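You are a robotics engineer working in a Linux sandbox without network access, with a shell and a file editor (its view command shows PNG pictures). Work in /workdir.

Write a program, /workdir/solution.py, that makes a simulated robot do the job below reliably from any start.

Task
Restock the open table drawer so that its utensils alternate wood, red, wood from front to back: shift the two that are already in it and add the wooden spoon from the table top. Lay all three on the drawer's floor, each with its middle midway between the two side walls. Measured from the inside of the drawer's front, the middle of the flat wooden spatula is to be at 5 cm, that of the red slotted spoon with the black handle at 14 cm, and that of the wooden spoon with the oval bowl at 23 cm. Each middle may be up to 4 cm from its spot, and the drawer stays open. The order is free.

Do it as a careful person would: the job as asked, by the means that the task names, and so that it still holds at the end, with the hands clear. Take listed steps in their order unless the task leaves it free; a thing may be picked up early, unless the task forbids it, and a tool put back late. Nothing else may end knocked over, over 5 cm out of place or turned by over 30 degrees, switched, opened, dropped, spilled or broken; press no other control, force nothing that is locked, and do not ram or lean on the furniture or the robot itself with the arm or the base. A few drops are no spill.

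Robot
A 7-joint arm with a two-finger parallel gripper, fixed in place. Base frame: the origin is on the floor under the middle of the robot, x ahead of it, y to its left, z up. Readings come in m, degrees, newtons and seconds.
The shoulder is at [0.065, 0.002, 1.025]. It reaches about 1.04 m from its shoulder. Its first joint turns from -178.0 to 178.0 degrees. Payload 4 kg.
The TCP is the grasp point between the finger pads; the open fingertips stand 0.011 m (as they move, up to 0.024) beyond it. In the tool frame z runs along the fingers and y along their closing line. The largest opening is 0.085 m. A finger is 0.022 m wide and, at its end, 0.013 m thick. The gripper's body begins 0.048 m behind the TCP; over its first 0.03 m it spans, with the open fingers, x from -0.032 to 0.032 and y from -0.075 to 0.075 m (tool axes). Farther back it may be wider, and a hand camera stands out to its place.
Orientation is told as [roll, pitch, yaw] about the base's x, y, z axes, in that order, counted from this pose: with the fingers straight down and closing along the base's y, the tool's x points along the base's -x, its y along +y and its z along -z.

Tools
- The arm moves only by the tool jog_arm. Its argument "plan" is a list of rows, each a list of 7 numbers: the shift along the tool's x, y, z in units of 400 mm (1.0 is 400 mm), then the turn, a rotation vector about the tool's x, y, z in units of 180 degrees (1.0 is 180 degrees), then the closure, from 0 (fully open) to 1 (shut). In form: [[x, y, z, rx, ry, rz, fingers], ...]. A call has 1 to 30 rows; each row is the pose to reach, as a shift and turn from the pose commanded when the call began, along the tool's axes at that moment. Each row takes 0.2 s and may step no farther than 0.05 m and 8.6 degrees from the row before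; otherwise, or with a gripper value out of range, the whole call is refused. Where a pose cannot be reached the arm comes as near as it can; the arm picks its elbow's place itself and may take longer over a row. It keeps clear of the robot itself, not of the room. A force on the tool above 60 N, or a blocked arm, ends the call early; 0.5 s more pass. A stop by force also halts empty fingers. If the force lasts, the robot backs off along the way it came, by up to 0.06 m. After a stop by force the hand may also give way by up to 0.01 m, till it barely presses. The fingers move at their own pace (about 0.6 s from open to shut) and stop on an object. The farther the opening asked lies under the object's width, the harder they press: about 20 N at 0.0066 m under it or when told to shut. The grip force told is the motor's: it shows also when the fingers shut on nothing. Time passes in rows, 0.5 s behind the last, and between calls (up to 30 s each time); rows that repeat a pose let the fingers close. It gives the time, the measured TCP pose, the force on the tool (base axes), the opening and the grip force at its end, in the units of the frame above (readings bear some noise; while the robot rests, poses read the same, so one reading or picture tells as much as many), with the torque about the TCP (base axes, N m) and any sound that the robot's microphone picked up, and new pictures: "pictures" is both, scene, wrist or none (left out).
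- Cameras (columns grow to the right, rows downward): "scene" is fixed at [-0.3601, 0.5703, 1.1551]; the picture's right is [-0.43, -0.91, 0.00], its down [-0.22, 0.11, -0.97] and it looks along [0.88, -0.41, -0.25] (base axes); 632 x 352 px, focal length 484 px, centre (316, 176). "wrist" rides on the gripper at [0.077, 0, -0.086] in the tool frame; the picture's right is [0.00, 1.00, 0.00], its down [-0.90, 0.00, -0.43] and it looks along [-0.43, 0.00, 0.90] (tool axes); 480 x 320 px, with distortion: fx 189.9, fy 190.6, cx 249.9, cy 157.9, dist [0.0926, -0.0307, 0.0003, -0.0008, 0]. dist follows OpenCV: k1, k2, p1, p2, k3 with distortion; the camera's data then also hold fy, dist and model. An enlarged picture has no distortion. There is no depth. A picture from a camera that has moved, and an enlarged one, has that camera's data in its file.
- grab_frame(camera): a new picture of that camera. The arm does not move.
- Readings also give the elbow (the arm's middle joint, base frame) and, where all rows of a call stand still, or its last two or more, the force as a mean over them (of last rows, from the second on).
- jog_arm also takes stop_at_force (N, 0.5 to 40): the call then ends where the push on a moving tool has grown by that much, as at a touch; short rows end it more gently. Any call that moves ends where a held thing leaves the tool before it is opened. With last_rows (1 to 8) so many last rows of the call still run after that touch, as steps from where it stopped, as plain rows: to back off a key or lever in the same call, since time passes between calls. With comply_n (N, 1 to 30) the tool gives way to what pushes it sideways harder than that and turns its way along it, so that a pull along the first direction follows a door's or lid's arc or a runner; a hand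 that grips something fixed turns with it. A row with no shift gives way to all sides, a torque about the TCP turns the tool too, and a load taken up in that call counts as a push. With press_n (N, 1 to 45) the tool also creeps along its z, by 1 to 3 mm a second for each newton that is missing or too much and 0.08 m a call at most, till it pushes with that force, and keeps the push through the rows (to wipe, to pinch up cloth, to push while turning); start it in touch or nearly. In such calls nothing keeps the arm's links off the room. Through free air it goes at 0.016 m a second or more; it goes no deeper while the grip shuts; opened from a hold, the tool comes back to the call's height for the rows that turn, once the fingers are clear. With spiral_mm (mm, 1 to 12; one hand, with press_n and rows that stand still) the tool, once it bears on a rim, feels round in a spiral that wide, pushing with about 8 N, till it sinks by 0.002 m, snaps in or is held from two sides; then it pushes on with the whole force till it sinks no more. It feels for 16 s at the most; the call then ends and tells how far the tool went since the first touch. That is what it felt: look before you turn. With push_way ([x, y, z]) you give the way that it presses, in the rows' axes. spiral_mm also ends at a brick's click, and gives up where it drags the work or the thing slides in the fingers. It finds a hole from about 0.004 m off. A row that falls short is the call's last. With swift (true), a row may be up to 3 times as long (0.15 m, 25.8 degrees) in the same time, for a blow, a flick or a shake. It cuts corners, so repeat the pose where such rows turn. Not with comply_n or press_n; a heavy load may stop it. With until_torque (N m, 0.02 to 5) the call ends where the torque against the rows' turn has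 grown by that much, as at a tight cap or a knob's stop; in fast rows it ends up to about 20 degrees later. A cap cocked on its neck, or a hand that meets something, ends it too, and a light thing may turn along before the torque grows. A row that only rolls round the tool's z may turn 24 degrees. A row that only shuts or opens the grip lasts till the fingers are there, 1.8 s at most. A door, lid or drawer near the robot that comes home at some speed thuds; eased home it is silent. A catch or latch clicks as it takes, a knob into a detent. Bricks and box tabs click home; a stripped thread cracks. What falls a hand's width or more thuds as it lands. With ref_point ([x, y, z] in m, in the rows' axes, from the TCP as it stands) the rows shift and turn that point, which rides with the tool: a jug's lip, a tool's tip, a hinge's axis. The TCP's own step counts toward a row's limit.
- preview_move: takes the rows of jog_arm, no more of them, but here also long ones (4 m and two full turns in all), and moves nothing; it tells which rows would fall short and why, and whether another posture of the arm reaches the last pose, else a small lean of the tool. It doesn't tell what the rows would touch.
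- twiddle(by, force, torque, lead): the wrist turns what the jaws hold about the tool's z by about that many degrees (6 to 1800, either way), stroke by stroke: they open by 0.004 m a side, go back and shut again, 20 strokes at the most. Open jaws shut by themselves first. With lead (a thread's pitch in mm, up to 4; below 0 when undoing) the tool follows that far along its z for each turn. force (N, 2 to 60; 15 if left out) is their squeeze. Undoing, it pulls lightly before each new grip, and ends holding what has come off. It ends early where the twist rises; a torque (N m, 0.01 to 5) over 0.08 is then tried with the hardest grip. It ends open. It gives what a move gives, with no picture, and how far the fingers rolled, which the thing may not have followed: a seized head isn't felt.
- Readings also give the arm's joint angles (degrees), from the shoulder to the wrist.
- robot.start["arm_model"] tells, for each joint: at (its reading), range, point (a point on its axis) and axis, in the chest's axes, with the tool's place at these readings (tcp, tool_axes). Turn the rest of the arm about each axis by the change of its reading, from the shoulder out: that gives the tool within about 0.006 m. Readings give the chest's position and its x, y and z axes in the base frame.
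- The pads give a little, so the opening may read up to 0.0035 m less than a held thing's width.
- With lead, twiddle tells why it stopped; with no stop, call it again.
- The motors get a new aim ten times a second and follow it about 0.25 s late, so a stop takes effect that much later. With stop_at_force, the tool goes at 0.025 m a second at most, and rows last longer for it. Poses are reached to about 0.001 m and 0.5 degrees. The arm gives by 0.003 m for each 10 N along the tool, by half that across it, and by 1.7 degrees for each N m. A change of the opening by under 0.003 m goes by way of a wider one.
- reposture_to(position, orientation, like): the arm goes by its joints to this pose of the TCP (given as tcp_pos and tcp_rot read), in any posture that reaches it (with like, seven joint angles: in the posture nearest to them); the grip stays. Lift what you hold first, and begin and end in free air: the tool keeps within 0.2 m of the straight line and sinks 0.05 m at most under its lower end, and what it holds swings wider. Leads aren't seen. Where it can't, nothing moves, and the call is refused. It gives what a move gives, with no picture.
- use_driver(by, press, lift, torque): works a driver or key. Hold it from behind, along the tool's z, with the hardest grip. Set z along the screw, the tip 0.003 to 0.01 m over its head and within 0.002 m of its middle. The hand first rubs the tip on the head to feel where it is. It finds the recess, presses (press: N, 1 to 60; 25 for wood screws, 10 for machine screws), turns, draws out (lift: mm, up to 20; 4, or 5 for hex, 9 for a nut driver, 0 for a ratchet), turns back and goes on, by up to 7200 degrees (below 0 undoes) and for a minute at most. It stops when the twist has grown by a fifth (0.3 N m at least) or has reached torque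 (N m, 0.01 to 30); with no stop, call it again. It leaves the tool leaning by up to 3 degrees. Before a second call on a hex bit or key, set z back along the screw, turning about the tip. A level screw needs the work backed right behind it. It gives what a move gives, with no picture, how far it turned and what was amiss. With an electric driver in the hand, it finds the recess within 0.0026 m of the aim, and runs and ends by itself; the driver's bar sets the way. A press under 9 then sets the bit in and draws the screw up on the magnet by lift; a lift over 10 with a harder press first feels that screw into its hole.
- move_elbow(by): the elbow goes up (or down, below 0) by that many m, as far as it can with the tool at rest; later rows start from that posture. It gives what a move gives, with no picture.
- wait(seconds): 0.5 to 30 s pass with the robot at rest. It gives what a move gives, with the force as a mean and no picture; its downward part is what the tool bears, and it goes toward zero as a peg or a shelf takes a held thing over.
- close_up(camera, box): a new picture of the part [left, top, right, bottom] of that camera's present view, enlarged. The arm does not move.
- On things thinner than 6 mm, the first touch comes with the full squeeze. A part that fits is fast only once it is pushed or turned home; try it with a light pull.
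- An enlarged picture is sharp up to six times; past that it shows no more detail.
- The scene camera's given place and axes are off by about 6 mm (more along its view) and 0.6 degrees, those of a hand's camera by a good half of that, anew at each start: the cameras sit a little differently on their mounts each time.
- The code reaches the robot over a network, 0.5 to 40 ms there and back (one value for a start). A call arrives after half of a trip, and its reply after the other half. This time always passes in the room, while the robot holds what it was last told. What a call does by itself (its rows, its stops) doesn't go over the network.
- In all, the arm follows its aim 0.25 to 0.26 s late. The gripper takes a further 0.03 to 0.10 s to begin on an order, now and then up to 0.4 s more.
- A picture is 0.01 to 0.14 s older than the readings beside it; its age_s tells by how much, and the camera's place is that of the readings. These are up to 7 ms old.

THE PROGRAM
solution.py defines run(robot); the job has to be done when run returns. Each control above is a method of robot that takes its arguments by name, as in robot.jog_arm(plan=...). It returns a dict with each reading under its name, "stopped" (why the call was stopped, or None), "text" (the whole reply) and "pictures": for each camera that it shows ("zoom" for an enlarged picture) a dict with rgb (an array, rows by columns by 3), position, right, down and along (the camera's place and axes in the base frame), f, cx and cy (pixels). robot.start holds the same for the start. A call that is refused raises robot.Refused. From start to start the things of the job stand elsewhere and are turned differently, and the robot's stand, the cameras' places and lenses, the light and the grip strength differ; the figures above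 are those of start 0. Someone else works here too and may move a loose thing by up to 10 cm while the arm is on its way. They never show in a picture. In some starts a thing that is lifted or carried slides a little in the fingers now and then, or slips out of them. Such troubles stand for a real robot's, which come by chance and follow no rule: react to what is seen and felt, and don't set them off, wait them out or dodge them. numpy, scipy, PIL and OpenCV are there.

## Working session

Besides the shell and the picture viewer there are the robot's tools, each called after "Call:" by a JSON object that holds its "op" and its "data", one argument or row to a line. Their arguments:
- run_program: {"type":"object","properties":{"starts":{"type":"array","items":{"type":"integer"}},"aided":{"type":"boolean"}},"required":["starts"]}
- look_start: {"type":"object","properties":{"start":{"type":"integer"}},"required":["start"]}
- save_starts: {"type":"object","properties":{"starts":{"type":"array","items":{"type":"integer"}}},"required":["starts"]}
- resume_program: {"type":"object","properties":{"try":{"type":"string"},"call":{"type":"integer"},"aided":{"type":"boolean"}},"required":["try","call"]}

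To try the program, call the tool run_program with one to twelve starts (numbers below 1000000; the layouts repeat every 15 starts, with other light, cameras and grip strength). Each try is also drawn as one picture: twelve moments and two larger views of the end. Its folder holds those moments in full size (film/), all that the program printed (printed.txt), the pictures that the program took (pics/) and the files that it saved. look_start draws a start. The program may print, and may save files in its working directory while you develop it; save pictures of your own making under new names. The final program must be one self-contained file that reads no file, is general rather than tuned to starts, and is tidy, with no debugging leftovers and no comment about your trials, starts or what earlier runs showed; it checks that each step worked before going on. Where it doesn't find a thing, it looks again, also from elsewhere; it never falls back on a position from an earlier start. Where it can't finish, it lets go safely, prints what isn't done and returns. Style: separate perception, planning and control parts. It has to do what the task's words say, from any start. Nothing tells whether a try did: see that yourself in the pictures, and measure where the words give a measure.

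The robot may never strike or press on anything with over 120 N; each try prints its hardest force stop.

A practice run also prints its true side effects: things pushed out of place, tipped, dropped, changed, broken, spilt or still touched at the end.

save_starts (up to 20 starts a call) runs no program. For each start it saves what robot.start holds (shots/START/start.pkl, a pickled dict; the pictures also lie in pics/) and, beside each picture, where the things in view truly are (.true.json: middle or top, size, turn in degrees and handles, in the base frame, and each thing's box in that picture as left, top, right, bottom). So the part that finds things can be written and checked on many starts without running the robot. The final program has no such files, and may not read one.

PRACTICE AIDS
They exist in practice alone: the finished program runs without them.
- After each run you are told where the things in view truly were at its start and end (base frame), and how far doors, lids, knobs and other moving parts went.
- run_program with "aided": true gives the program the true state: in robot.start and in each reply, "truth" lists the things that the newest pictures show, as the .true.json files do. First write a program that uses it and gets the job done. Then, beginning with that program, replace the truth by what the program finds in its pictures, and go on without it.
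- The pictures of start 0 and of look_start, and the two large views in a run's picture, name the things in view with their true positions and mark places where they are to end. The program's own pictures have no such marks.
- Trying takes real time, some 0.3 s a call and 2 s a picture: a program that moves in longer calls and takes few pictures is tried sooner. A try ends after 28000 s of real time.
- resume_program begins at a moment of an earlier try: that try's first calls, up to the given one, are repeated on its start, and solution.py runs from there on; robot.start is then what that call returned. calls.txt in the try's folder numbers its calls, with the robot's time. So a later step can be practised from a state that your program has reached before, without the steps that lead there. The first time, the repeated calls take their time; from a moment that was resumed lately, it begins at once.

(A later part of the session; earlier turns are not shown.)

```bash
cd /workdir && cat parts/1_models.py parts/3_planning.py
```

```text
"""Restock the open drawer: spatula, slotted spoon and wooden spoon from front to back.

The program finds the drawer, then repeats "look, choose a step, do it" until its pictures
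show all three utensils in place. A step either carries a utensil to its spot or, where the
hand has no room to grasp it, first rakes it into the open with the fingertips.

Parts: models, geometry, perception, planning, control, the job.

Unless said otherwise, places are in the drawer's frame, in metres. Its origin lies on the
room's floor under the middle of the inside of the drawer's front; x runs into the table,
y to the left and z up. Angles are in degrees, poses are 4 x 4 matrices.
"""
import functools
import itertools
from dataclasses import dataclass, replace

import cv2
import numpy as np
from scipy.ndimage import map_coordinates
from scipy.optimize import least_squares, minimize
from scipy.spatial.transform import Rotation

# ======================================================================================
# Models: the shapes of the furniture, the utensils and the hand
# ======================================================================================

HALF_WIDTH, DEPTH, WALL = 0.225, 0.40, 0.012        # the drawer's inside and its walls
FLOOR_Z, RIM_Z = 0.754, 0.845
PANEL_X, PANEL_HALF, PANEL_Z = -0.031, 0.249, (0.735, 0.859)    # the drawer's face
BEVEL = 0.0015                                      # what rounded corners take off an outline
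TABLE_Z = (0.864, 0.900)                            # under and upper side of the table top
EDGE_X = 0.285                                      # the table's edge, the drawer drawn out
BOARD = 0.011                                       # what a chopping board adds to the table

ALLOWED_ERROR = 0.04                                # from a utensil's middle to its spot


@dataclass(frozen=True, eq=False)
class Kind:
    """A utensil. Stations run along it from its middle towards its head."""
    name: str
    spot: float         # where its middle belongs, from the inside of the drawer's front
    profile: tuple      # (station, half width, height of the outline over the support)
    neck: float         # the station where the head begins
    thick: tuple        # the height of the top of the handle and of the head
    balance: float      # the station of the centre of mass
    grips: tuple        # stations fit for the fingers, the best first
    wooden: bool

    def half_width(self, station):
        return np.interp(station, *np.array(self.profile).T[:2])

    def height(self, station):
        return np.interp(station, *np.array(self.profile).T[::2])

    @property
    def half_length(self):
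        return self.profile[-1][0]

    def rim(self):
        """Points round it, in its own frame."""
        stations = np.linspace(-self.half_length, self.half_length, 61)
        return np.vstack([np.column_stack([stations, side * self.half_width(stations), self.height(stations)])
                          for side in (-1, 1)])


def oval(start, end, half_width, height):
    """The profile of an oval bowl, from just past its neck to its tip."""
    return tuple(((start + end) / 2 - (end - start) / 2 * np.cos(a), half_width * np.sin(a), height)
                 for a in np.radians(np.arange(30, 181, 10)))


SPATULA = Kind(
    "wooden spatula", 0.05,
    ((-0.1485, 0.0, 0.006), (-0.146, 0.0055, 0.006), (-0.140, 0.0085, 0.006),
     (-0.125, 0.0085, 0.006), (-0.113, 0.0057, 0.006), (0.074, 0.0052, 0.006),
     (0.079, 0.007, 0.006), (0.089, 0.017, 0.006), (0.099, 0.0255, 0.006),
     (0.107, 0.0283, 0.006), (0.144, 0.0283, 0.006), (0.147, 0.02, 0.006), (0.1485, 0.0, 0.006)),
    neck=0.074, thick=(0.011, 0.011), balance=0.015,
    grips=(0.01, -0.02, 0.04, -0.05, -0.08), wooden=True)
SLOTTED = Kind(
    "red slotted spoon", 0.14,
    ((-0.162, 0.0, 0.009), (-0.158, 0.008, 0.009), (-0.150, 0.012, 0.009), (-0.12, 0.0125, 0.009),
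     (-0.08, 0.011, 0.010), (-0.042, 0.009, 0.011), (-0.040, 0.005, 0.011), (0.066, 0.005, 0.014))
    + oval(0.066, 0.162, 0.033, 0.019),
    neck=0.066, thick=(0.018, 0.023), balance=-0.025,
    grips=(-0.06, -0.08, -0.015, 0.01, -0.105, 0.035), wooden=False)
SPOON = Kind(
    "wooden spoon", 0.23,
    ((-0.1495, 0.0, 0.006), (-0.147, 0.005, 0.006), (-0.141, 0.007, 0.006), (0.068, 0.0062, 0.009))
    + oval(0.067, 0.1495, 0.0248, 0.013),
    neck=0.068, thick=(0.014, 0.016), balance=0.01,
    grips=(0.01, -0.015, 0.035, -0.04, -0.07), wooden=True)
KINDS = (SPATULA, SLOTTED, SPOON)

MAX_OPENING, FINGER_HALF, FINGER_THICK = 0.085, 0.011, 0.013
SHOULDER = np.array([0.06, 0.0, 1.025])             # base frame
UPPER_ARM, FOREARM = 0.421, 0.314
WRIST_BACK = 0.31                                   # from the TCP back to the wrist
WRIST_REACH = 0.722                                 # from the shoulder to the wrist, at most
JOINT_LIMITS = np.array([170, 120, 170, 140, 170, 113, 168])
HAND_BOXES = (                                      # tool frame: low corner, high corner
    ((-0.016, -0.075, -0.094), (0.016, 0.075, -0.035)),     # outer finger links
    ((-0.032, -0.040, -0.100), (0.032, 0.040, -0.048)),     # body
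    ((-0.054, -0.018, -0.120), (-0.030, 0.018, -0.082)),    # connector
    ((0.064, -0.015, -0.116), (0.094, 0.015, -0.083)),      # camera
    ((0.030, -0.015, -0.122), (0.099, 0.015, -0.098)),      # its bracket
    ((0.035, -0.048, -0.162), (0.079, 0.048, -0.139)))      # housing on the last link
HAND_CYLINDERS = ((0.040, -0.20, -0.098), (0.050, -0.36, -0.20))    # radius, from z, to z


def tip_reach(opening):
    """How far the fingertips stand beyond the TCP; they swing on 57 mm links."""
    return 0.024 - 0.057 + np.sqrt(0.057 ** 2 - (opening / 2 - 0.005) ** 2)


def finger_boxes(opening):
    tip, inner = tip_reach(opening), opening / 2
    boxes = [((-0.020, -inner - 0.032, tip - 0.075), (0.020, inner + 0.032, tip - 0.044))]
    for low, high in ((inner, inner + FINGER_THICK), (-inner - FINGER_THICK, -inner)):
        boxes.append(((-FINGER_HALF, low, tip - 0.044), (FINGER_HALF, high, tip)))
    return boxes


@dataclass(frozen=True)
class Drawer:
    """The drawer's frame in the base frame, and the x of the table's edge over it."""
    pose: np.ndarray
    edge: float


@dataclass(frozen=True)
class Lying:
    """A utensil at rest: its middle, the heading of its head and the height of its support."""
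    kind: Kind
    x: float
    y: float
    yaw: float
    z: float

    @property
    def pose(self):
        return pose_of((self.x, self.y, self.z), turn(UP, self.yaw))

    @property
    def axis(self):
        return heading(self.yaw)

    @property
    def in_drawer(self):
        return self.z < RIM_Z

    @property
    def error(self):
        """The distance from its middle to its spot."""
        return float(np.hypot(self.x - self.kind.spot, self.y)) if self.in_drawer else np.inf

    @property
    def skew(self):
        """Its angle to a line straight across the drawer."""
        return abs(wrap(self.yaw - 90, 180))

    @property
    def footprint(self):
        """Points round it, just over its support."""
        return transform(self.pose, self.kind.rim * (1, 1, 0) + 0.002 * UP)

    def at(self, station):
        """The point of the support under a station."""
        return np.array([self.x, self.y, self.z]) + station * self.axis

    def is_like(self, other):
        """Whether the other is the same utensil in the same place, as far as pictures can tell."""
        return (self.kind is other.kind and np.linalg.norm(self.at(0) - other.at(0)) < 0.005
                and abs(wrap(self.yaw - other.yaw)) < 3)


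# ======================================================================================
# Geometry
# ======================================================================================

UP = np.array([0.0, 0.0, 1.0])


def unit(vector):
    return np.asarray(vector, float) / np.linalg.norm(vector)


def wrap(angle, period=360.0):
    return (angle + period / 2) % period - period / 2


def heading(yaw):
    return np.array([np.cos(np.radians(yaw)), np.sin(np.radians(yaw)), 0.0])


def bearing(vector):
    return float(np.degrees(np.arctan2(vector[1], vector[0])))


def turn(axis, angle):
    return Rotation.from_rotvec(unit(axis) * angle, degrees=True).as_matrix()


def pose_of(position, rotation=None):
    pose = np.eye(4)
    pose[:3, 3] = position
    if rotation is not None:
        pose[:3, :3] = rotation
    return pose


def shifted(pose, shift):
    return pose_of(pose[:3, 3] + shift, pose[:3, :3])


def at_height(pose, z):
    return shifted(pose, (z - pose[2, 3]) * UP)


def transform(pose, points):
    return np.asarray(points) @ pose[:3, :3].T + pose[:3, 3]


def pointing_down(tool_x):
    """The tool's axes with the fingers straight down and its x along a level direction."""
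    return np.column_stack([tool_x, np.cross(-UP, tool_x), -UP])


def difference(a, b):
    """The shift and the rotation vector that lead from pose a to pose b, along a's axes."""
    step = np.linalg.inv(a) @ b
    return step[:3, 3], Rotation.from_matrix(step[:3, :3]).as_rotvec(degrees=True)


def between(a, b, share):
    shift, spin = difference(a, b)
    return a @ pose_of(shift * share, Rotation.from_rotvec(spin * share, degrees=True).as_matrix())


def subdivide(path, length, angle):
    """The path's poses after the first, with more put between them to keep the steps small."""
    poses = []
    for a, b in zip(path, path[1:]):
        shift, spin = difference(a, b)
        count = max(1, int(np.ceil(max(np.linalg.norm(shift) / length, np.linalg.norm(spin) / angle))))
        poses += [between(a, b, (i + 1) / count) for i in range(count)]
    return poses


def line_points(a, b, spacing):
    return np.linspace(a, b, max(2, int(np.ceil(np.linalg.norm(np.subtract(b, a)) / spacing)) + 1))


def box_edge_points(low, high, spacing=0.007):
    corners = [np.array(c) for c in itertools.product(*zip(low, high))]
    return np.vstack([line_points(a, b, spacing) for a, b in itertools.combinations(corners, 2)
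                      if np.count_nonzero(a != b) == 1])


class Boxes:
    """Solid boxes, each given by its own frame, its low corner and its high corner."""

    def __init__(self, boxes):
        self.boxes = [(np.linalg.inv(frame), np.add(low, high) / 2, np.subtract(high, low) / 2)
                      for frame, low, high in boxes]

    @classmethod
    def furniture(cls, edge):
        side, back = HALF_WIDTH + WALL, DEPTH + WALL
        boxes = [((edge, -2, TABLE_Z[0]), (2, 2, TABLE_Z[1])),
                 ((-WALL, HALF_WIDTH, FLOOR_Z), (back, side, RIM_Z)),
                 ((-WALL, -side, FLOOR_Z), (back, -HALF_WIDTH, RIM_Z)),
                 ((-WALL, -side, FLOOR_Z), (0, side, RIM_Z)),
                 ((DEPTH, -side, FLOOR_Z), (back, side, RIM_Z)),
                 ((PANEL_X, -PANEL_HALF, PANEL_Z[0]), (-WALL, PANEL_HALF, PANEL_Z[1]))]
        return cls([(np.eye(4), low, high) for low, high in boxes])

    @classmethod
    def utensils(cls, items):
        boxes = []
        for item in items:
            kind = item.kind
            for (a, b), top in zip(((-kind.half_length, kind.neck), (kind.neck, kind.half_length)), kind.thick):
                half = kind.half_width(np.linspace(a, b, 20)).max()
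                boxes.append((item.pose, (a, -half, -0.01), (b, half, top)))
        return cls(boxes)

    @classmethod
    def hand(cls, tool, opening):
        """What the hand's camera has in front of it: the fingers, their links and the body."""
        tip, inner = tip_reach(opening), opening / 2
        links = [((-0.02, min(a, b), -0.094), (0.02, max(a, b), tip - 0.044))
                 for a, b in ((inner, 0.075), (-inner, -0.075))]
        return cls([(tool, low, high) for low, high in (*finger_boxes(opening)[1:], *links, HAND_BOXES[1])])

    def distance(self, points):
        """The least distance to the points; it is negative if one of them is inside a box."""
        least = np.inf
        for into, middle, half in self.boxes:
            out = np.abs(transform(into, points) - middle) - half
            inside = np.minimum(out.max(axis=1), 0)
            least = min(least, (np.linalg.norm(np.maximum(out, 0), axis=1) + inside).min())
        return least

    def hide(self, points, eye, grown=0.0):
        """Which of the points lie behind a box for an eye, the boxes grown on all sides."""
        hidden = np.zeros(points.shape[:-1], bool)
        for into, middle, half in self.boxes:
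            start = transform(into, eye) - middle
            ray = np.moveaxis((points - eye) @ into[:3, :3].T, -1, 0) + 1e-12
            enter, leave = 0.0, 1.0
            for s, r, h in zip(start, ray, half + grown):
                enter = np.maximum(enter, -s / r - h / np.abs(r))
                leave = np.minimum(leave, -s / r + h / np.abs(r))
            hidden |= enter < leave
        return hidden


# ======================================================================================
# Planning
# ======================================================================================

CLEAR_Z = 0.955         # with the TCP this high the fingertips clear the drawer and the table
FREE_Z = 1.06           # and from here up the arm may swing as it likes
MARGIN = 0.006          # kept between the hand and the furniture
HOVER = 0.05            # the hand stops this far over a grasp for a last look
GRASP_ROOM = 0.028      # the fingers open this much wider than a handle to grasp it
RELEASE_ROOM = 0.012    # and this much to let it go


@functools.cache
def finger_points(opening):
    return np.vstack([box_edge_points(*box) for box in finger_boxes(opening)])


def body_points():
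    points = [box_edge_points(*box) for box in HAND_BOXES]
    for (radius, back, front), angle in itertools.product(HAND_CYLINDERS, range(0, 360, 30)):
        points.append(line_points(radius * heading(angle) + back * UP,
                                  radius * heading(angle) + front * UP, 0.015))
    return np.vstack(points)


BODY_POINTS = body_points()


def over(pose):
    """The pose raised till the fingertips clear the drawer, the table and a utensil on it."""
    return at_height(pose, max(CLEAR_Z, pose[2, 3] + HOVER))


@dataclass
class Transfer:
    """Grasp a utensil, carry it and lay it down."""
    item: Lying
    width: float        # of the handle at the grasp
    contact: np.ndarray     # the tool at the grasp
    carry: list         # from the lift to just over the place
    place: np.ndarray

    @property
    def path(self):
        return [over(self.contact), self.contact, *self.carry, self.place, over(self.place)]


@dataclass
class Rake:
    """Set the fingertips down behind a utensil, or on it, and pull it along."""
    item: Lying
    opening: float
    way: np.ndarray     # the direction of the pull
    way_in: list        # from high up, against the pull, to just over the hook
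    pull: list          # from the hook on, with the fingertips on the support

    @property
    def contact(self):
        return self.pull[0]

    @property
    def path(self):
        return [*self.way_in, *self.pull, self.way_in[0]]

    def way_out(self, pose):
        """From anywhere on the rake, back up along the way in."""
        ahead = [p for p in self.way_in[:0:-1] if (p[:3, 3] - pose[:3, 3]) @ self.way > 0.01]
        if not ahead:
            return [self.way_in[0]]
        return [at_height(pose, max(pose[2, 3], ahead[0][2, 3])), *ahead, self.way_in[0]]


class Planner:
    """Proposes moves for one utensil that keep clear of the furniture and of the others."""

    def __init__(self, drawer, item, others):
        self.item, self.kind, self.edge = item, item.kind, drawer.edge
        self.shoulder = transform(np.linalg.inv(drawer.pose), SHOULDER)
        self.furniture = Boxes.furniture(drawer.edge)
        self.others = Boxes.utensils(others)
        self.itself = Boxes.utensils([item])

    def moves(self, depth):
        """Moves, the best first, that bring the utensil to a depth in the drawer or on its way there."""
        if self.has_room(depth):
            yield from itertools.islice(self.transfers(depth), 8)
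            yield from itertools.islice(self.rakes(), 20)

    def is_clear(self, path, opening, support, held=None, margin=MARGIN):
        """Whether the arm reaches along the path, with room for the hand and what it holds."""
        hand = np.vstack([BODY_POINTS, finger_points(opening)])
        for pose in itertools.chain(path[:1], path[:0:-1], subdivide(path, 0.012, 5.0)):
            if not within_reach(pose, self.shoulder):
                return False
            points = transform(pose, hand)
            if (points[:len(BODY_POINTS), 2].min() < support + MARGIN
                    or self.furniture.distance(points) < margin or self.others.distance(points) < 0.002):
                return False
            if held is not None and self.furniture.distance(transform(pose, held)) < 0.0:
                return False
        return True

    # ---- carrying ----

    def grasp_pose(self, item, station, side, roll, pitch):
        """The tool, shut round the handle with its lowest corner on the support.

        side is 1 with the camera towards the head; roll leans the hand about the handle
        and pitch along it.
        """
        axes = pointing_down(side * item.axis)
        axes = turn(item.axis, roll) @ turn(axes[:, 1], pitch) @ axes
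        width = 2 * self.kind.half_width(station)
        tool = pose_of(item.at(station) + self.kind.height(station) * UP, axes)
        sunk = item.z - transform(tool, finger_points(width))[:, 2].min()
        return shifted(tool, axes[:, 2] * sunk / axes[2, 2])

    def held_points(self, grasp):
        """The utensil's rim in the frame of a tool that has grasped it."""
        return transform(np.linalg.inv(grasp) @ self.item.pose, self.kind.rim)

    def place_pose(self, depth, yaw, station, side, roll, pitch):
        """The tool at the release, or None. Near a wall it leans away and stays a little short."""
        opening = 2 * self.kind.half_width(station) + RELEASE_ROOM
        held = self.held_points(self.grasp_pose(self.item, station, side, roll, pitch))
        goals = {miss: Lying(self.kind, depth + miss, 0.0, yaw, FLOOR_Z) for miss in np.arange(-0.016, 0.017, 0.004)}
        free = [miss for miss, goal in goals.items() if self.others.distance(goal.footprint) > 0.004]
        leans = [lean for lean in range(-20, 21, 5) if abs(lean - roll) <= 20]
        for miss, lean in sorted(itertools.product(free, leans), key=lambda c: abs(c[0]) / 0.004 + abs(c[1]) / 6):
            place = self.grasp_pose(goals[miss], station, side, lean, pitch)
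            lowest = min(transform(place, finger_points(opening))[:, 2].min() - 0.001,
                         transform(place, held)[:, 2].min() - 0.004)
            place = shifted(place, (FLOOR_Z - lowest) * UP)
            if self.is_clear([place, over(place)], opening, FLOOR_Z):
                return place
        return None

    def has_room(self, depth):
        """Whether the hand could lay the utensil down at this depth, once it had it."""
        return any(self.place_pose(depth, yaw, self.kind.grips[0], side, 0, pitch) is not None
                   for pitch, yaw, side in itertools.product((0, 28, -28), (90, -90), (1, -1)))

    def transfers(self, depth):
        """Ways to lay the utensil across the drawer at the given depth."""
        item, kind = self.item, self.kind
        outward = item.axis @ unit(item.at(0) - self.shoulder)  # the wrist likes the camera outside
        choices = itertools.product(enumerate(kind.grips), (1, -1), (0, 5, -5, 10, -10), (0, 15, -15, 28, -28))
        for (_, station), side, roll, pitch in sorted(
                choices, key=lambda c: c[0][0] - c[1] * outward + abs(c[2]) / 4 + abs(c[3]) / 10):
            width = 2 * kind.half_width(station)
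            grasp = self.grasp_pose(item, station, side, roll, pitch)
            if (not self.is_clear([grasp, over(grasp)], width + GRASP_ROOM, item.z)
                    or self.itself.distance(transform(grasp, BODY_POINTS)) < 0.004):
                continue
            for yaw in sorted((90, -90), key=lambda a: abs(wrap(a - item.yaw))):
                place = self.place_pose(depth, yaw, station, side, roll, pitch)
                for carry in self.carries(grasp, place) if place is not None else ():
                    if self.is_clear(carry + [place], width, FLOOR_Z, self.held_points(grasp)):
                        yield Transfer(item, width, grasp, carry, place)
                        break

    def carries(self, grasp, place):
        """Low paths from grasp to place that stay over the table and the drawer."""
        first, last = shifted(grasp, 0.035 * UP), shifted(place, 0.03 * UP)
        if not self.item.in_drawer:
            lane, height = self.edge + 0.11, max(first[2, 3] + 0.01, CLEAR_Z + 0.02)
            yield [at_height(first, height), pose_of((lane, first[1, 3], height), first[:3, :3]),
                   pose_of((lane, last[1, 3], height), last[:3, :3]), at_height(last, height), last]
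            return
        yield [first, last]
        for turning_place in (between(first, last, 0.5)[:3, 3], (0.17, 0.0, first[2, 3])):
            yield [first, pose_of(turning_place, first[:3, :3]), pose_of(turning_place, last[:3, :3]), last]

    # ---- raking ----

    @staticmethod
    def rake_pose(tip, way, lean, side, opening):
        """The tool leaning along `way` with the leading edge of its fingertips at `tip`."""
        axes = turn(np.cross(UP, way), lean) @ pointing_down(side * way)
        return pose_of(tip - axes @ (side * FINGER_HALF, 0, tip_reach(opening)), axes)

    def rakes(self):
        """Ways to pull the utensil to where it can be grasped."""
        item = self.item
        open_place = np.array([self.edge / 2, 0, 0]) if item.in_drawer else self.shoulder
        across = np.cross(UP, item.axis)
        across *= np.sign(across @ (open_place - item.at(self.kind.balance))) or 1.0
        square = max((heading(a) for a in range(0, 360, 90)), key=lambda way: way @ across)
        ways = [square, across] if item.in_drawer else [across]
        for (station, opening, beyond), way in itertools.product(self.hooks(), ways):
            length = self.pull_length(station, way, open_place)
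            if length:
                yield from self.rakes_from(station, opening, beyond, way, length)

    def hooks(self):
        """(station, opening, how far the fingertips go past the middle line), the surest first."""
        kind = self.kind
        stations = sorted(np.arange(-0.135, kind.neck - 0.015, 0.02), key=lambda s: abs(s - kind.balance))
        yield kind.balance, 0.055, kind.half_width(kind.balance - 0.04) + 0.016
        for room in (0.016, 0.008):
            yield from ((station, 0.0, kind.half_width(station) + room) for station in stations)
        for beyond in (0.002, -0.008):
            yield (kind.neck + kind.half_length) / 2, 0.0, beyond
            yield from ((station, 0.0, beyond) for station in stations if kind.half_width(station) > -beyond)

    def pull_length(self, station, way, open_place):
        """How far to pull: into the open, short of the other utensils; 0 near the table's edge."""
        item, kind = self.item, self.kind
        wanted = np.clip((open_place - item.at(station)) @ way - 0.025, 0.04, 0.13 if item.in_drawer else 0.09)
        gain = np.ones(len(kind.rim))
        if abs(station - kind.balance) > 0.02:      # it swings about its far end
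            pivot = -np.sign(station - kind.balance) * (kind.half_length - 0.04)
            gain = np.maximum((kind.rim[:, 0] - pivot) / (station - pivot), 0)
        for length in np.arange(wanted, 0.025, -0.01):
            moved = item.footprint + length * gain[:, None] * way
            if self.others.distance(moved) > 0.012 if item.in_drawer else moved[:, 0].min() > self.edge + 0.04:
                return length
        return 0.03 if item.in_drawer else 0.0

    def rakes_from(self, station, opening, beyond, way, length):
        """The leans with which the hand has room for a pull from one hook, the most upright first."""
        item, kind = self.item, self.kind
        slant = abs(way @ item.axis)
        beyond = (beyond + slant * (opening / 2 + FINGER_THICK)) / np.sqrt(1 - slant ** 2)
        hook = item.at(station) - beyond * way
        stroke = (length + max(beyond, 0.0)) * way
        lift = (kind.thick[int(station > kind.neck)] + 0.007) * UP
        on_top = lift * 0.4 * (beyond < kind.half_width(station))

        def is_clear(path):
            return self.is_clear(path, opening, item.z, margin=0.004)

        leans = [(1, a) for a in (15, 25, 35, 41, 45, 48, 51)] + [(-1, a) for a in (15, 30, 45, 55, 60, 64, 68)]
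        for side, lean in leans:
            first = self.rake_pose(hook, way, lean, side, opening)
            if not is_clear([shifted(first, on_top), shifted(first, lift)]):
                continue
            for last_lean in sorted({min(lean, 20), min(lean, 35), lean}):
                pull = [self.rake_pose(hook + share * stroke, way, lean + eased * (last_lean - lean), side, opening)
                        for share, eased in ((0, 0), (0.25, 0.1), (0.5, 0.3), (1, 1))]
                way_in = [over(pull[-1]), *(shifted(pose, lift) for pose in pull[::-1])]
                if is_clear(way_in) and is_clear([shifted(pose, on_top) for pose in pull]):
                    yield Rake(item, opening, way, way_in, pull)
                    break


def moves_for(drawer, items, waiting):
    """Moves for the waiting utensils in turn and then, if spots are taken, for what lies in the way."""
    def planner(item):
        return Planner(drawer, item, [other for other in items if other is not item])

    for item in waiting:
        yield from planner(item).moves(item.kind.spot)
    for item in waiting:
        spot = Boxes.utensils([Lying(item.kind, item.kind.spot, 0.0, yaw, FLOOR_Z) for yaw in (90, -90)])
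        for other in items:
            if other is not item and spot.distance(other.footprint) < 0.025:
                depths = [depth for depth in other.kind.spot + 0.03 * np.array([0, 1, -1, 2, -2, 3, -3, 4, -4, 5, -5])
                          if 0.04 < depth < drawer.edge - 0.04 and abs(depth - item.kind.spot) > 0.08]
                for depth in depths:
                    yield from planner(other).moves(depth)


# ---- the arm as a whole ----

def within_reach(pose, shoulder, spare=0.0):
    return np.linalg.norm(transform(pose, (0, 0, -WRIST_BACK)) - shoulder) < WRIST_REACH - spare


def viewpoint(mount, eye, target, right):
    """The tool pose that puts the hand's camera at `eye`, with `target` in sight over the fingers."""
    def frame(sight, across):
        third = unit(np.cross(sight, across))
        return np.column_stack([sight, np.cross(third, sight), third])

    sight = unit(mount[:3, 2] - 0.17 * mount[:3, 1])
    axes = frame(unit(np.subtract(target, eye)), right) @ frame(sight, mount[:3, 0]).T
    return pose_of(eye - axes @ mount[:3, 3], axes)


def staging(pose):
    """A pose (base frame) in free air over the given one, drawn in as far as the arm's reach needs."""
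    pose = at_height(pose, max(FREE_Z, pose[2, 3]))
    reach = transform(pose, (0, 0, -WRIST_BACK)) - SHOULDER
    excess = np.hypot(*reach[:2]) - np.sqrt(max((WRIST_REACH - 0.03) ** 2 - reach[2] ** 2, 0.01))
    return shifted(pose, -max(excess, 0.0) * heading(bearing(reach)))


def euler_zyz(axes):
    return np.degrees([np.arctan2(axes[1, 2], axes[0, 2]), np.arccos(np.clip(axes[2, 2], -1, 1)),
                       np.arctan2(axes[2, 1], -axes[2, 0])])


def posture(pose, swivel):
    """Joint angles for a tool pose (base frame), the elbow swung out of the upright plane."""
    reach = transform(pose, (0, 0, -WRIST_BACK)) - SHOULDER
    span = np.clip(np.linalg.norm(reach), UPPER_ARM - FOREARM + 0.001, UPPER_ARM + FOREARM - 0.001)
    raised = np.degrees(np.arccos((UPPER_ARM ** 2 + span ** 2 - FOREARM ** 2) / (2 * UPPER_ARM * span)))
    bend = np.degrees(np.arccos((span ** 2 - UPPER_ARM ** 2 - FOREARM ** 2) / (2 * UPPER_ARM * FOREARM)))
    hinge = turn(reach, swivel) @ unit(np.cross(UP, reach))
    along = turn(hinge, -raised) @ unit(reach)
    upper = np.column_stack([np.cross(hinge, along), hinge, along])
    j1, j2, j3 = euler_zyz(upper)
    if abs(j3) > 90:
        j1, j2, j3 = wrap(j1 + 180), -j2, wrap(j3 + 180)
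    j5, j6, j7 = euler_zyz((turn(hinge, bend) @ upper).T @ pose[:3, :3])
    return np.array([j1, j2, -j3, bend, -j5, j6, wrap(180 - j7)])


def first_postures(path):
    """Postures at the start of a path (base frame) from which no joint runs into its end."""
    poses = path[:1] + subdivide(path, 0.06, 15.0)
    for swivel in (0, 15, -15, 30, -30, 45, -45):
        joints = np.unwrap([posture(pose, swivel) for pose in poses], period=360, axis=0)
        if (np.abs(joints[:, 3:]) < JOINT_LIMITS[3:]).all():
            yield joints[0]
```

```bash
cd /workdir && cat parts/4_control.py parts/5_job.py parts/9_log.py
```

```text
# ======================================================================================
# Control
# ======================================================================================

class Setback(Exception):
    """A step went otherwise than planned; the job looks again and plans anew."""


class Arm:
    """Moves the tool along paths that are given in the base frame."""

    TOOL_AT_REST = np.diag([-1.0, 1.0, -1.0])

    def __init__(self, robot):
        self.robot = robot
        self.reading = robot.start
        self.opening = MAX_OPENING      # as last asked for

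    @property
    def pose(self):
        axes = Rotation.from_euler("xyz", self.reading["tcp_rot"], degrees=True).as_matrix()
        return pose_of(self.reading["tcp_pos"], axes @ self.TOOL_AT_REST)

    @property
    def width(self):
        return self.reading["grip_width"]

    def rows(self, poses):
        closure = float(np.clip(1 - self.opening / MAX_OPENING, 0, 1))
        steps = (difference(self.pose, pose) for pose in poses)
        return [[*map(float, shift / 0.4), *map(float, spin / 180), closure] for shift, spin in steps]

    def can_follow(self, path):
        try:
            return "would fall short" not in self.robot.preview_move(plan=self.rows(path))
        except self.robot.Refused:
            return False

    def follow(self, path, pace=0.02, guard=None):
        """Goes along the path at `pace` metres a row. Returns why it stopped early, or None."""
        poses = subdivide([self.pose, *path], pace, 7.0)
        options = {"stop_at_force": guard} if guard else {}
        for first in range(0, len(poses), 25):
            part = poses[first:first + 25]
            try:
                self.reading = self.robot.jog_arm(plan=self.rows(part + part[-1:]), **options)
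            except self.robot.Refused as refusal:
                return str(refusal)
            if self.reading["stopped"]:
                return self.reading["stopped"]
        return None

    def move(self, path, pace=0.02, guard=None):
        """Goes along the path and checks that the tool has arrived."""
        for _ in range(2):
            stopped = self.follow(path, pace, guard)
            if stopped:
                raise Setback(stopped)
            shift, spin = map(np.linalg.norm, difference(self.pose, path[-1]))
            if (shift < 0.002 and spin < 0.8) or shift > 0.02 or spin > 5:
                break
            path = path[-1:]
        if shift > 0.004 or spin > 2:
            raise Setback("the arm fell short of a pose")

    def set_fingers(self, opening):
        self.opening = opening
        self.reading = self.robot.jog_arm(plan=self.rows([self.pose] * 2))

    def swing(self, pose, like):
        """Goes by the joints through free air. Returns whether the robot found a way."""
        angles = Rotation.from_matrix(pose[:3, :3] @ self.TOOL_AT_REST).as_euler("xyz", degrees=True)
        try:
            self.reading = self.robot.reposture_to(
                position=pose[:3, 3].tolist(), orientation=angles.tolist(), like=like.tolist())
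        except self.robot.Refused:
            return False
        return not self.reading["stopped"]

    def travel(self, path, opening=MAX_OPENING):
        """Goes to a path's first pose in a posture from which the arm can follow all of it.

        Returns False, with the tool still in free air, if there is no such posture.
        """
        if self.pose[2, 3] < FREE_Z - 0.02:
            self.move([staging(self.pose)], guard=20.0)
        path = [staging(path[0]), *path]
        for like in itertools.islice(first_postures(path), 2):
            if self.swing(path[0], like) and self.can_follow(path[1:]):
                if opening != self.opening:
                    self.set_fingers(opening)
                self.move(path[1:2])
                return True
        return False


class Eyes:
    """Takes the hand's camera to where it sees things, and knows where the drawer is."""

    # Looks are (eye, target). The first into the drawer reaches under the table's edge.
    OVER_DRAWER = ((0.10, 0.0, 1.25), (0.15, 0.0, FLOOR_Z))
    INTO_DRAWER = (((0.0, 0.0, 1.23), (0.17, 0.0, FLOOR_Z)), ((-0.12, 0.0, 1.18), (0.25, 0.0, FLOOR_Z)),
                   ((0.15, -0.12, 1.2), (0.15, 0.0, FLOOR_Z)), ((0.08, 0.12, 1.2), (0.15, 0.0, FLOOR_Z)))

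    def __init__(self, robot, arm):
        self.robot, self.arm = robot, arm
        pictures = robot.start["pictures"]
        self.first_views = [View.of(pictures["scene"]), View.of(pictures["wrist"], arm.pose, arm.width)]
        self.mount = np.linalg.inv(arm.pose) @ self.first_views[1].camera
        self.correction = np.eye(4)     # of the hand's camera, in its own axes
        self.drawer = None
        self.last_on_table = None
        self.doubted = None             # a utensil that a look from close by didn't show

    def go(self, drawer, eye, target, crosswise=False):
        """Brings the camera to the eye, or as near as the arm reaches. Returns whether it could.

        The picture's rows run along the drawer's depth if that can be, or else across it.
        """
        into = np.linalg.inv(drawer.pose)
        shoulder, now = transform(into, SHOULDER), (into @ self.arm.pose @ self.mount)[:3, 0]
        rights = sorted(map(heading, range(0, 360, 90)),
                        key=lambda right: ((abs(right[1]) > 0.5) != crosswise, -right @ now))
        for reaches, right in itertools.product(((0, 0.05, 0.1), (0.15, 0.2, 0.3)), rights):
            poses = (viewpoint(self.mount, eye + drawn_in * unit(shoulder - eye), target, right)
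                     for drawn_in in reaches)
            pose = next((pose for pose in poses if within_reach(pose, shoulder, 0.03)), None)
            if pose is not None and self.arm.travel([drawer.pose @ at_height(pose, max(pose[2, 3], FREE_Z))]):
                return True
        return False

    def picture(self):
        """The view of the hand's camera, in the base frame."""
        return View.of(self.robot.grab_frame(camera="wrist")["pictures"]["wrist"], self.arm.pose, self.arm.width)

    def close_up(self, corners):
        """An enlarged view of the region between some points, in the drawer's frame."""
        wide = replace(self.first_views[1], camera=self.arm.pose @ self.mount).seen_from(self.drawer.pose)
        pixels = np.clip(wide.project(np.array(corners)), 0, wide.size)
        reply = self.robot.close_up(camera="wrist", box=[*pixels.min(axis=0).tolist(), *pixels.max(axis=0).tolist()])
        view = View.of(reply["pictures"]["zoom"], self.arm.pose, self.arm.width)
        return view.seen_from(self.drawer.pose, self.correction)

    def find_drawer(self):
        """Visits the likeliest places till the drawer fits two views that are turned to each other."""
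        views, visited = list(self.first_views), []
        for _ in range(8):
            guess = next((guess for guess in guess_drawers(views)
                          if all(np.abs(guess.pose - pose).max() > 0.04 for pose in visited)), None)
            if guess is None:
                break
            visited.append(guess.pose)
            if not self.go(guess, *self.OVER_DRAWER, crosswise=True):
                continue
            views.append(self.picture())
            drawer, _, fit = fit_drawer(views[-1:], align_drawer(views[-1], guess, 0.06))
            if fit > 0.15 and self.go(drawer, *self.INTO_DRAWER[0]):
                views.append(self.picture())
                drawer, correction, fit = fit_drawer(views[-2:], drawer)
                if fit > 0.3:
                    self.drawer, self.correction = drawer, correction
                    return True
        return False

    def drawer_is_open(self):
        """Whether the drawer still stands out as far as it did."""
        view = self.picture()
        drawer = align_drawer(replace(view, camera=view.camera @ self.correction), self.drawer, 0.06)
        return np.linalg.norm(drawer.pose[:3, 3] - self.drawer.pose[:3, 3]) < 0.02

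    def survey(self, expected):
        """The utensils in the drawer. Looks from elsewhere till the expected kinds show well."""
        views, found = [], {}
        for look in self.INTO_DRAWER:
            if self.go(self.drawer, *look):
                views.append(self.close_up([(x, y, FLOOR_Z) for x in (0, DEPTH) for y in (-0.235, 0.235)]))
                found = find_in_drawer(views, self.drawer.edge)
                if all(kind in found and found[kind].seen > 0.55 for kind in expected):
                    break
        return [sighting.item for sighting in found.values()]

    def table_places(self, kind):
        """Where to look on the table: where it was, where the scene camera has it, then all along."""
        if self.last_on_table:
            yield self.last_on_table.at(0)
        scene = View.of(self.robot.grab_frame(camera="scene")["pictures"]["scene"])
        hint = find_on_table(kind, scene.seen_from(self.drawer.pose), 0.0, 0.9, self.drawer.edge)
        if hint:
            yield hint.item.at(0)
        for y in (0.0, -0.35, 0.35):
            yield np.array([self.drawer.edge + 0.2, y, TABLE_Z[1]])

    def look_at_table(self, kind, place):
        x, y, z = place
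        if not self.go(self.drawer, np.array([min(x - 0.15, self.drawer.edge), y, z + 0.33]), place):
            return None
        view = self.close_up([(x + a, y + b, z) for a in (-0.24, 0.24) for b in (-0.26, 0.26)])
        return find_on_table(kind, view, y, 0.45, self.drawer.edge)

    def search_table(self, kind):
        """The utensil on the table, seen whole and from close to straight above, or None."""
        for place in self.table_places(kind):
            sighting = self.look_at_table(kind, place)
            if sighting and (sighting.seen < 0.8 or np.linalg.norm(sighting.item.at(0) - place) > 0.12):
                sighting = self.look_at_table(kind, sighting.item.at(0))
            if sighting and sighting.seen > 0.6:
                self.last_on_table = sighting.item
                return sighting.item
        return None

    def confirm(self, item):
        """Raises a Setback if the utensil has moved, unless a fresh look has just ruled that out."""
        doubted, self.doubted = self.doubted, None
        if doubted and doubted.is_like(item):
            return
        if not is_still_there(item, self.picture().seen_from(self.drawer.pose, self.correction), self.drawer.edge):
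            self.doubted = item
            raise Setback(f"the {item.kind.name} isn't where it was")


class Hands:
    """Carries out the planner's moves, checking each stage by touch and by the grip."""

    GUARD = 8.0     # N: an unforeseen contact ends a move near the furniture
    TOUCH = 3.0     # N: a contact that is sought
    PULL = 12.0     # N: the most that raking or backing out may take

    def __init__(self, arm, eyes):
        self.arm, self.eyes = arm, eyes

    def in_base(self, path):
        return [self.eyes.drawer.pose @ pose for pose in path]

    @property
    def pose(self):
        return np.linalg.inv(self.eyes.drawer.pose) @ self.arm.pose

    def move(self, path):
        """Goes along a path, slowly and guarded wherever it runs lower than CLEAR_Z."""
        legs = zip([self.pose, *path], path)
        for low, part in itertools.groupby(legs, key=lambda leg: min(leg[0][2, 3], leg[1][2, 3]) < CLEAR_Z):
            self.arm.move(self.in_base(end for _, end in part), 0.015, self.GUARD if low else None)

    def feel_down(self, pose, beyond):
        """Sinks to a pose and `beyond` it, or till it touches. Returns its height over the pose."""
        self.arm.follow(self.in_base([shifted(pose, -beyond * UP)]), 0.005, self.TOUCH)
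        return self.pose[2, 3] - pose[2, 3]

    def withdraw(self, path):
        self.arm.follow(self.in_base(path), 0.015, self.PULL)
        self.arm.follow([staging(self.arm.pose)], guard=None if self.pose[2, 3] > CLEAR_Z - 0.01 else self.PULL)

    def do(self, move):
        """Carries out a move and ends in free air. Returns False if the arm can't follow it."""
        return self.transfer(move) if isinstance(move, Transfer) else self.rake(move)

    def transfer(self, plan):
        if not self.arm.travel(self.in_base(plan.path), plan.width + GRASP_ROOM):
            return False
        try:
            self.move([shifted(plan.contact, HOVER * UP)])
            self.eyes.confirm(plan.item)
            self.grasp(plan)
            self.move(plan.carry)
            self.check_grip(plan)
            if self.feel_down(plan.place, 0.0) > 0.008:
                raise Setback(f"the {plan.item.kind.name} came down on something")
        except Setback:
            if self.arm.opening == 0 and self.arm.width > 0.003:
                self.feel_down(at_height(self.pose, plan.place[2, 3]), 0.0)
            raise
        finally:
            if self.arm.opening == 0:
                self.arm.set_fingers(min(max(plan.width, self.arm.width) + RELEASE_ROOM, MAX_OPENING))
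            self.withdraw([over(self.pose)])
        return True

    def grasp(self, plan):
        """Feels for the support with the open fingers, draws back by what they lengthen, and shuts."""
        sunk = plan.item.z - transform(plan.contact, finger_points(self.arm.opening))[:, 2].min()
        high = self.feel_down(shifted(plan.contact, sunk * UP), BOARD + 0.004)
        if high > 0.005:
            raise Setback("a finger came down on something")
        self.arm.follow(self.in_base([shifted(plan.contact, (high + 0.001) * UP)]), 0.005)
        self.arm.set_fingers(0.0)
        self.check_grip(plan)

    def check_grip(self, plan):
        if not max(0.003, plan.width - 0.008) < self.arm.width < plan.width + 0.006:
            raise Setback(f"the fingers don't hold the {plan.item.kind.name}")

    def rake(self, plan):
        if not self.arm.travel(self.in_base(plan.path), plan.opening):
            return False
        try:
            self.move(plan.way_in[1:])
            high = self.feel_down(plan.contact, 0.003)
            rise = high + 0.002 if high < 0.003 else high - 0.0005      # off the support, or on the utensil
            stopped = self.arm.follow(self.in_base(shifted(pose, rise * UP) for pose in plan.pull), 0.008, self.PULL)
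            if stopped:
                raise Setback(stopped)
        finally:
            self.withdraw(plan.way_out(self.pose))
        return True


# ======================================================================================
# The job
# ======================================================================================

class Job:
    """Looks, makes one move and looks again, until all three utensils are seen in place."""

    MOST_MOVES = 40

    def __init__(self, robot):
        arm = Arm(robot)
        self.eyes = Eyes(robot, arm)
        self.hands = Hands(arm, self.eyes)
        self.items = []         # the utensils as last seen
        self.moves = []         # all that were begun
        self.laid = set()       # the kinds whose last move laid them down as planned

    def others(self, item):
        return [other for other in self.items if other is not item]

    def is_stacked(self, item):
        return Boxes.utensils(self.others(item)).distance(item.footprint) < -0.004

    def is_settled(self, item):
        """A utensil that was laid down as planned isn't picked up again for a small error."""
        error, skew = (0.033, 20) if item.kind in self.laid else (0.02, 8)
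        return item.error < error and item.skew < skew and not self.is_stacked(item)

    def look(self):
        """The table is searched when the drawer's own two are settled and the spoon isn't there."""
        self.items = self.eyes.survey({SPATULA, SLOTTED} | self.laid)
        if any(item.kind is SPOON for item in self.items) or not all(map(self.is_settled, self.items)):
            return
        spoon = self.eyes.search_table(SPOON)
        self.items = self.items + [spoon] if spoon else self.eyes.survey(KINDS)

    def waiting(self):
        """The utensils that aren't settled; the one moved last comes first, as it may lie on top."""
        last = self.moves[-1].item.kind if self.moves else None
        return sorted((item for item in self.items if not self.is_settled(item)),
                      key=lambda item: item.kind is not last)

    def was_in_vain(self, move):
        """Whether the same move has twice left the utensil where it lies."""
        return sum(old.item.is_like(move.item) and np.abs(old.contact - move.contact).max() < 0.02
                   for old in self.moves) >= 2

    def make_a_move(self):
        """Returns False if there is no move left to try."""
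        for move in moves_for(self.eyes.drawer, self.items, self.waiting()):
            if self.was_in_vain(move):
                continue
            self.moves.append(move)
            self.laid.discard(move.item.kind)
            if self.hands.do(move):
                if isinstance(move, Transfer):
                    self.laid.add(move.item.kind)
                return True
        return False

    def work(self):
        for _ in range(self.MOST_MOVES):
            try:
                if self.eyes.drawer is None and not self.eyes.find_drawer():
                    return
                self.look()
                if not self.make_a_move():
                    return
            except Setback as setback:
                print(f"Looking again: {setback}")
                self.items = []

    def faults(self):
        """What the last pictures show to be not done."""
        if self.eyes.drawer is None:
            yield "the drawer wasn't found"
            return
        for kind in KINDS:
            item = next((item for item in self.items if item.kind is kind), None)
            if item is None:
                yield f"the {kind.name} wasn't seen in the drawer"
            elif not item.in_drawer:
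                yield f"the {kind.name} is still on the table"
            elif item.error > ALLOWED_ERROR:
                yield f"the {kind.name} is {100 * item.error:.0f} cm from its spot"
            elif self.is_stacked(item):
                yield f"the {kind.name} overlaps another utensil"
        if not self.eyes.drawer_is_open():
            yield "the drawer has moved"


def run(robot):
    job = Job(robot)
    job.work()
    faults = list(job.faults())
    if faults:
        print("Not done: " + "; ".join(faults) + ".")
    else:
        print("Done: " + ", ".join(f"{item.kind.name} {100 * item.error:.1f} cm from its spot" for item in job.items) + ".")


# ---- dev logging (not part of the final file) ----
import pickle, time, traceback
_run=run
def run(robot):
    f=open('dbg.txt','w'); log=[]
    def say(*a): f.write(' '.join(map(str,a))+'\n'); f.flush()
    def fmt(v):
        if isinstance(v,Lying): return f"<{v.kind.name[-9:]} {v.x:.3f} {v.y:.3f} {v.yaw:.1f} z{v.z:.3f}>"
        if isinstance(v,Sighting): return fmt(v.item)+f"c{v.clearness:.2f}/{v.seen:.2f}"
        if isinstance(v,Transfer): return f"Transfer {fmt(v.item)} g{v.contact[:3,2:].T.round(3).tolist()} p{v.place[:3,2:].T.round(3).tolist()}"
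        if isinstance(v,Rake): return f"Rake {fmt(v.item)} o{v.opening} {v.pull[0][:3,2:].T.round(3).tolist()} {v.pull[-1][:3,2:].T.round(3).tolist()}"
        if isinstance(v,Drawer): return f"Drawer {v.pose[:2,3].round(4)} {bearing(v.pose[:3,0]):.2f} e{v.edge:.4f} top{transform(v.pose,(.2,0,0)).round(3)}"
        if isinstance(v,dict): return fmt(list(v.values()))
        if isinstance(v,(list,tuple)): return '['+', '.join(map(fmt,v))+']'
        if isinstance(v,np.ndarray): return str((v[:3,3] if v.shape==(4,4) else v).round(4))
        if isinstance(v,float): return '%.4f'%v
        return type(v).__name__ if isinstance(v,(View,Kind,Arm,Hands,Eyes)) else str(v)
    S={}
    def trace(owner,name,args=False,keep=False):
        fn=owner[name] if isinstance(owner,dict) else getattr(owner,name)
        def w(*a,**k):
            t=time.process_time()
            if name=='__init__': S['arm']=a[2]; S['eyes']=a[0]
            if name=='do': say('do',fmt(a[1]))
            try: r=fn(*a,**k)
            except Setback as e: say(name,'SETBACK',e,S['arm'].reading.get('contact_force'),S['arm'].width); raise
            if keep: log.append(dict(tag=name,args=a,drawer=S['eyes'].drawer,time=S['arm'].reading['time_s']))
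            if name!='__init__': say('%.0f'%S['arm'].reading['time_s'],name,fmt(list(a[1:])) if args else '','->',fmt(r),'(%.1fs)'%(time.process_time()-t),*([S['arm'].width] if name=='grasp' else []))
            return r
        if isinstance(owner,dict): owner[name]=w
        else: setattr(owner,name,w)
    if not getattr(Eyes,'traced',0) or 1:
        trace(Eyes,'__init__'); G=globals()
        for n in ('fit_drawer','find_in_drawer','find_on_table','is_still_there'): trace(G,n,keep=True)
        trace(Hands,'do'); trace(Hands,'feel_down'); trace(Hands,'grasp'); trace(Arm,'swing',True); trace(Eyes,'go')
    try: _run(robot)
    finally:
        def plain(v):
            if isinstance(v,View): return dict(view=v.__dict__)
            if isinstance(v,Lying): return dict(lying=(v.kind.name,v.x,v.y,v.yaw,v.z))
            if isinstance(v,Kind): return dict(kind=v.name)
            if isinstance(v,Drawer): return dict(drawer=(v.pose,v.edge))
            if isinstance(v,(list,tuple)): return [plain(x) for x in v]
            return v
        pickle.dump([{k:plain(v) for k,v in e.items()} for e in log],open('log2.pkl','wb'))
```

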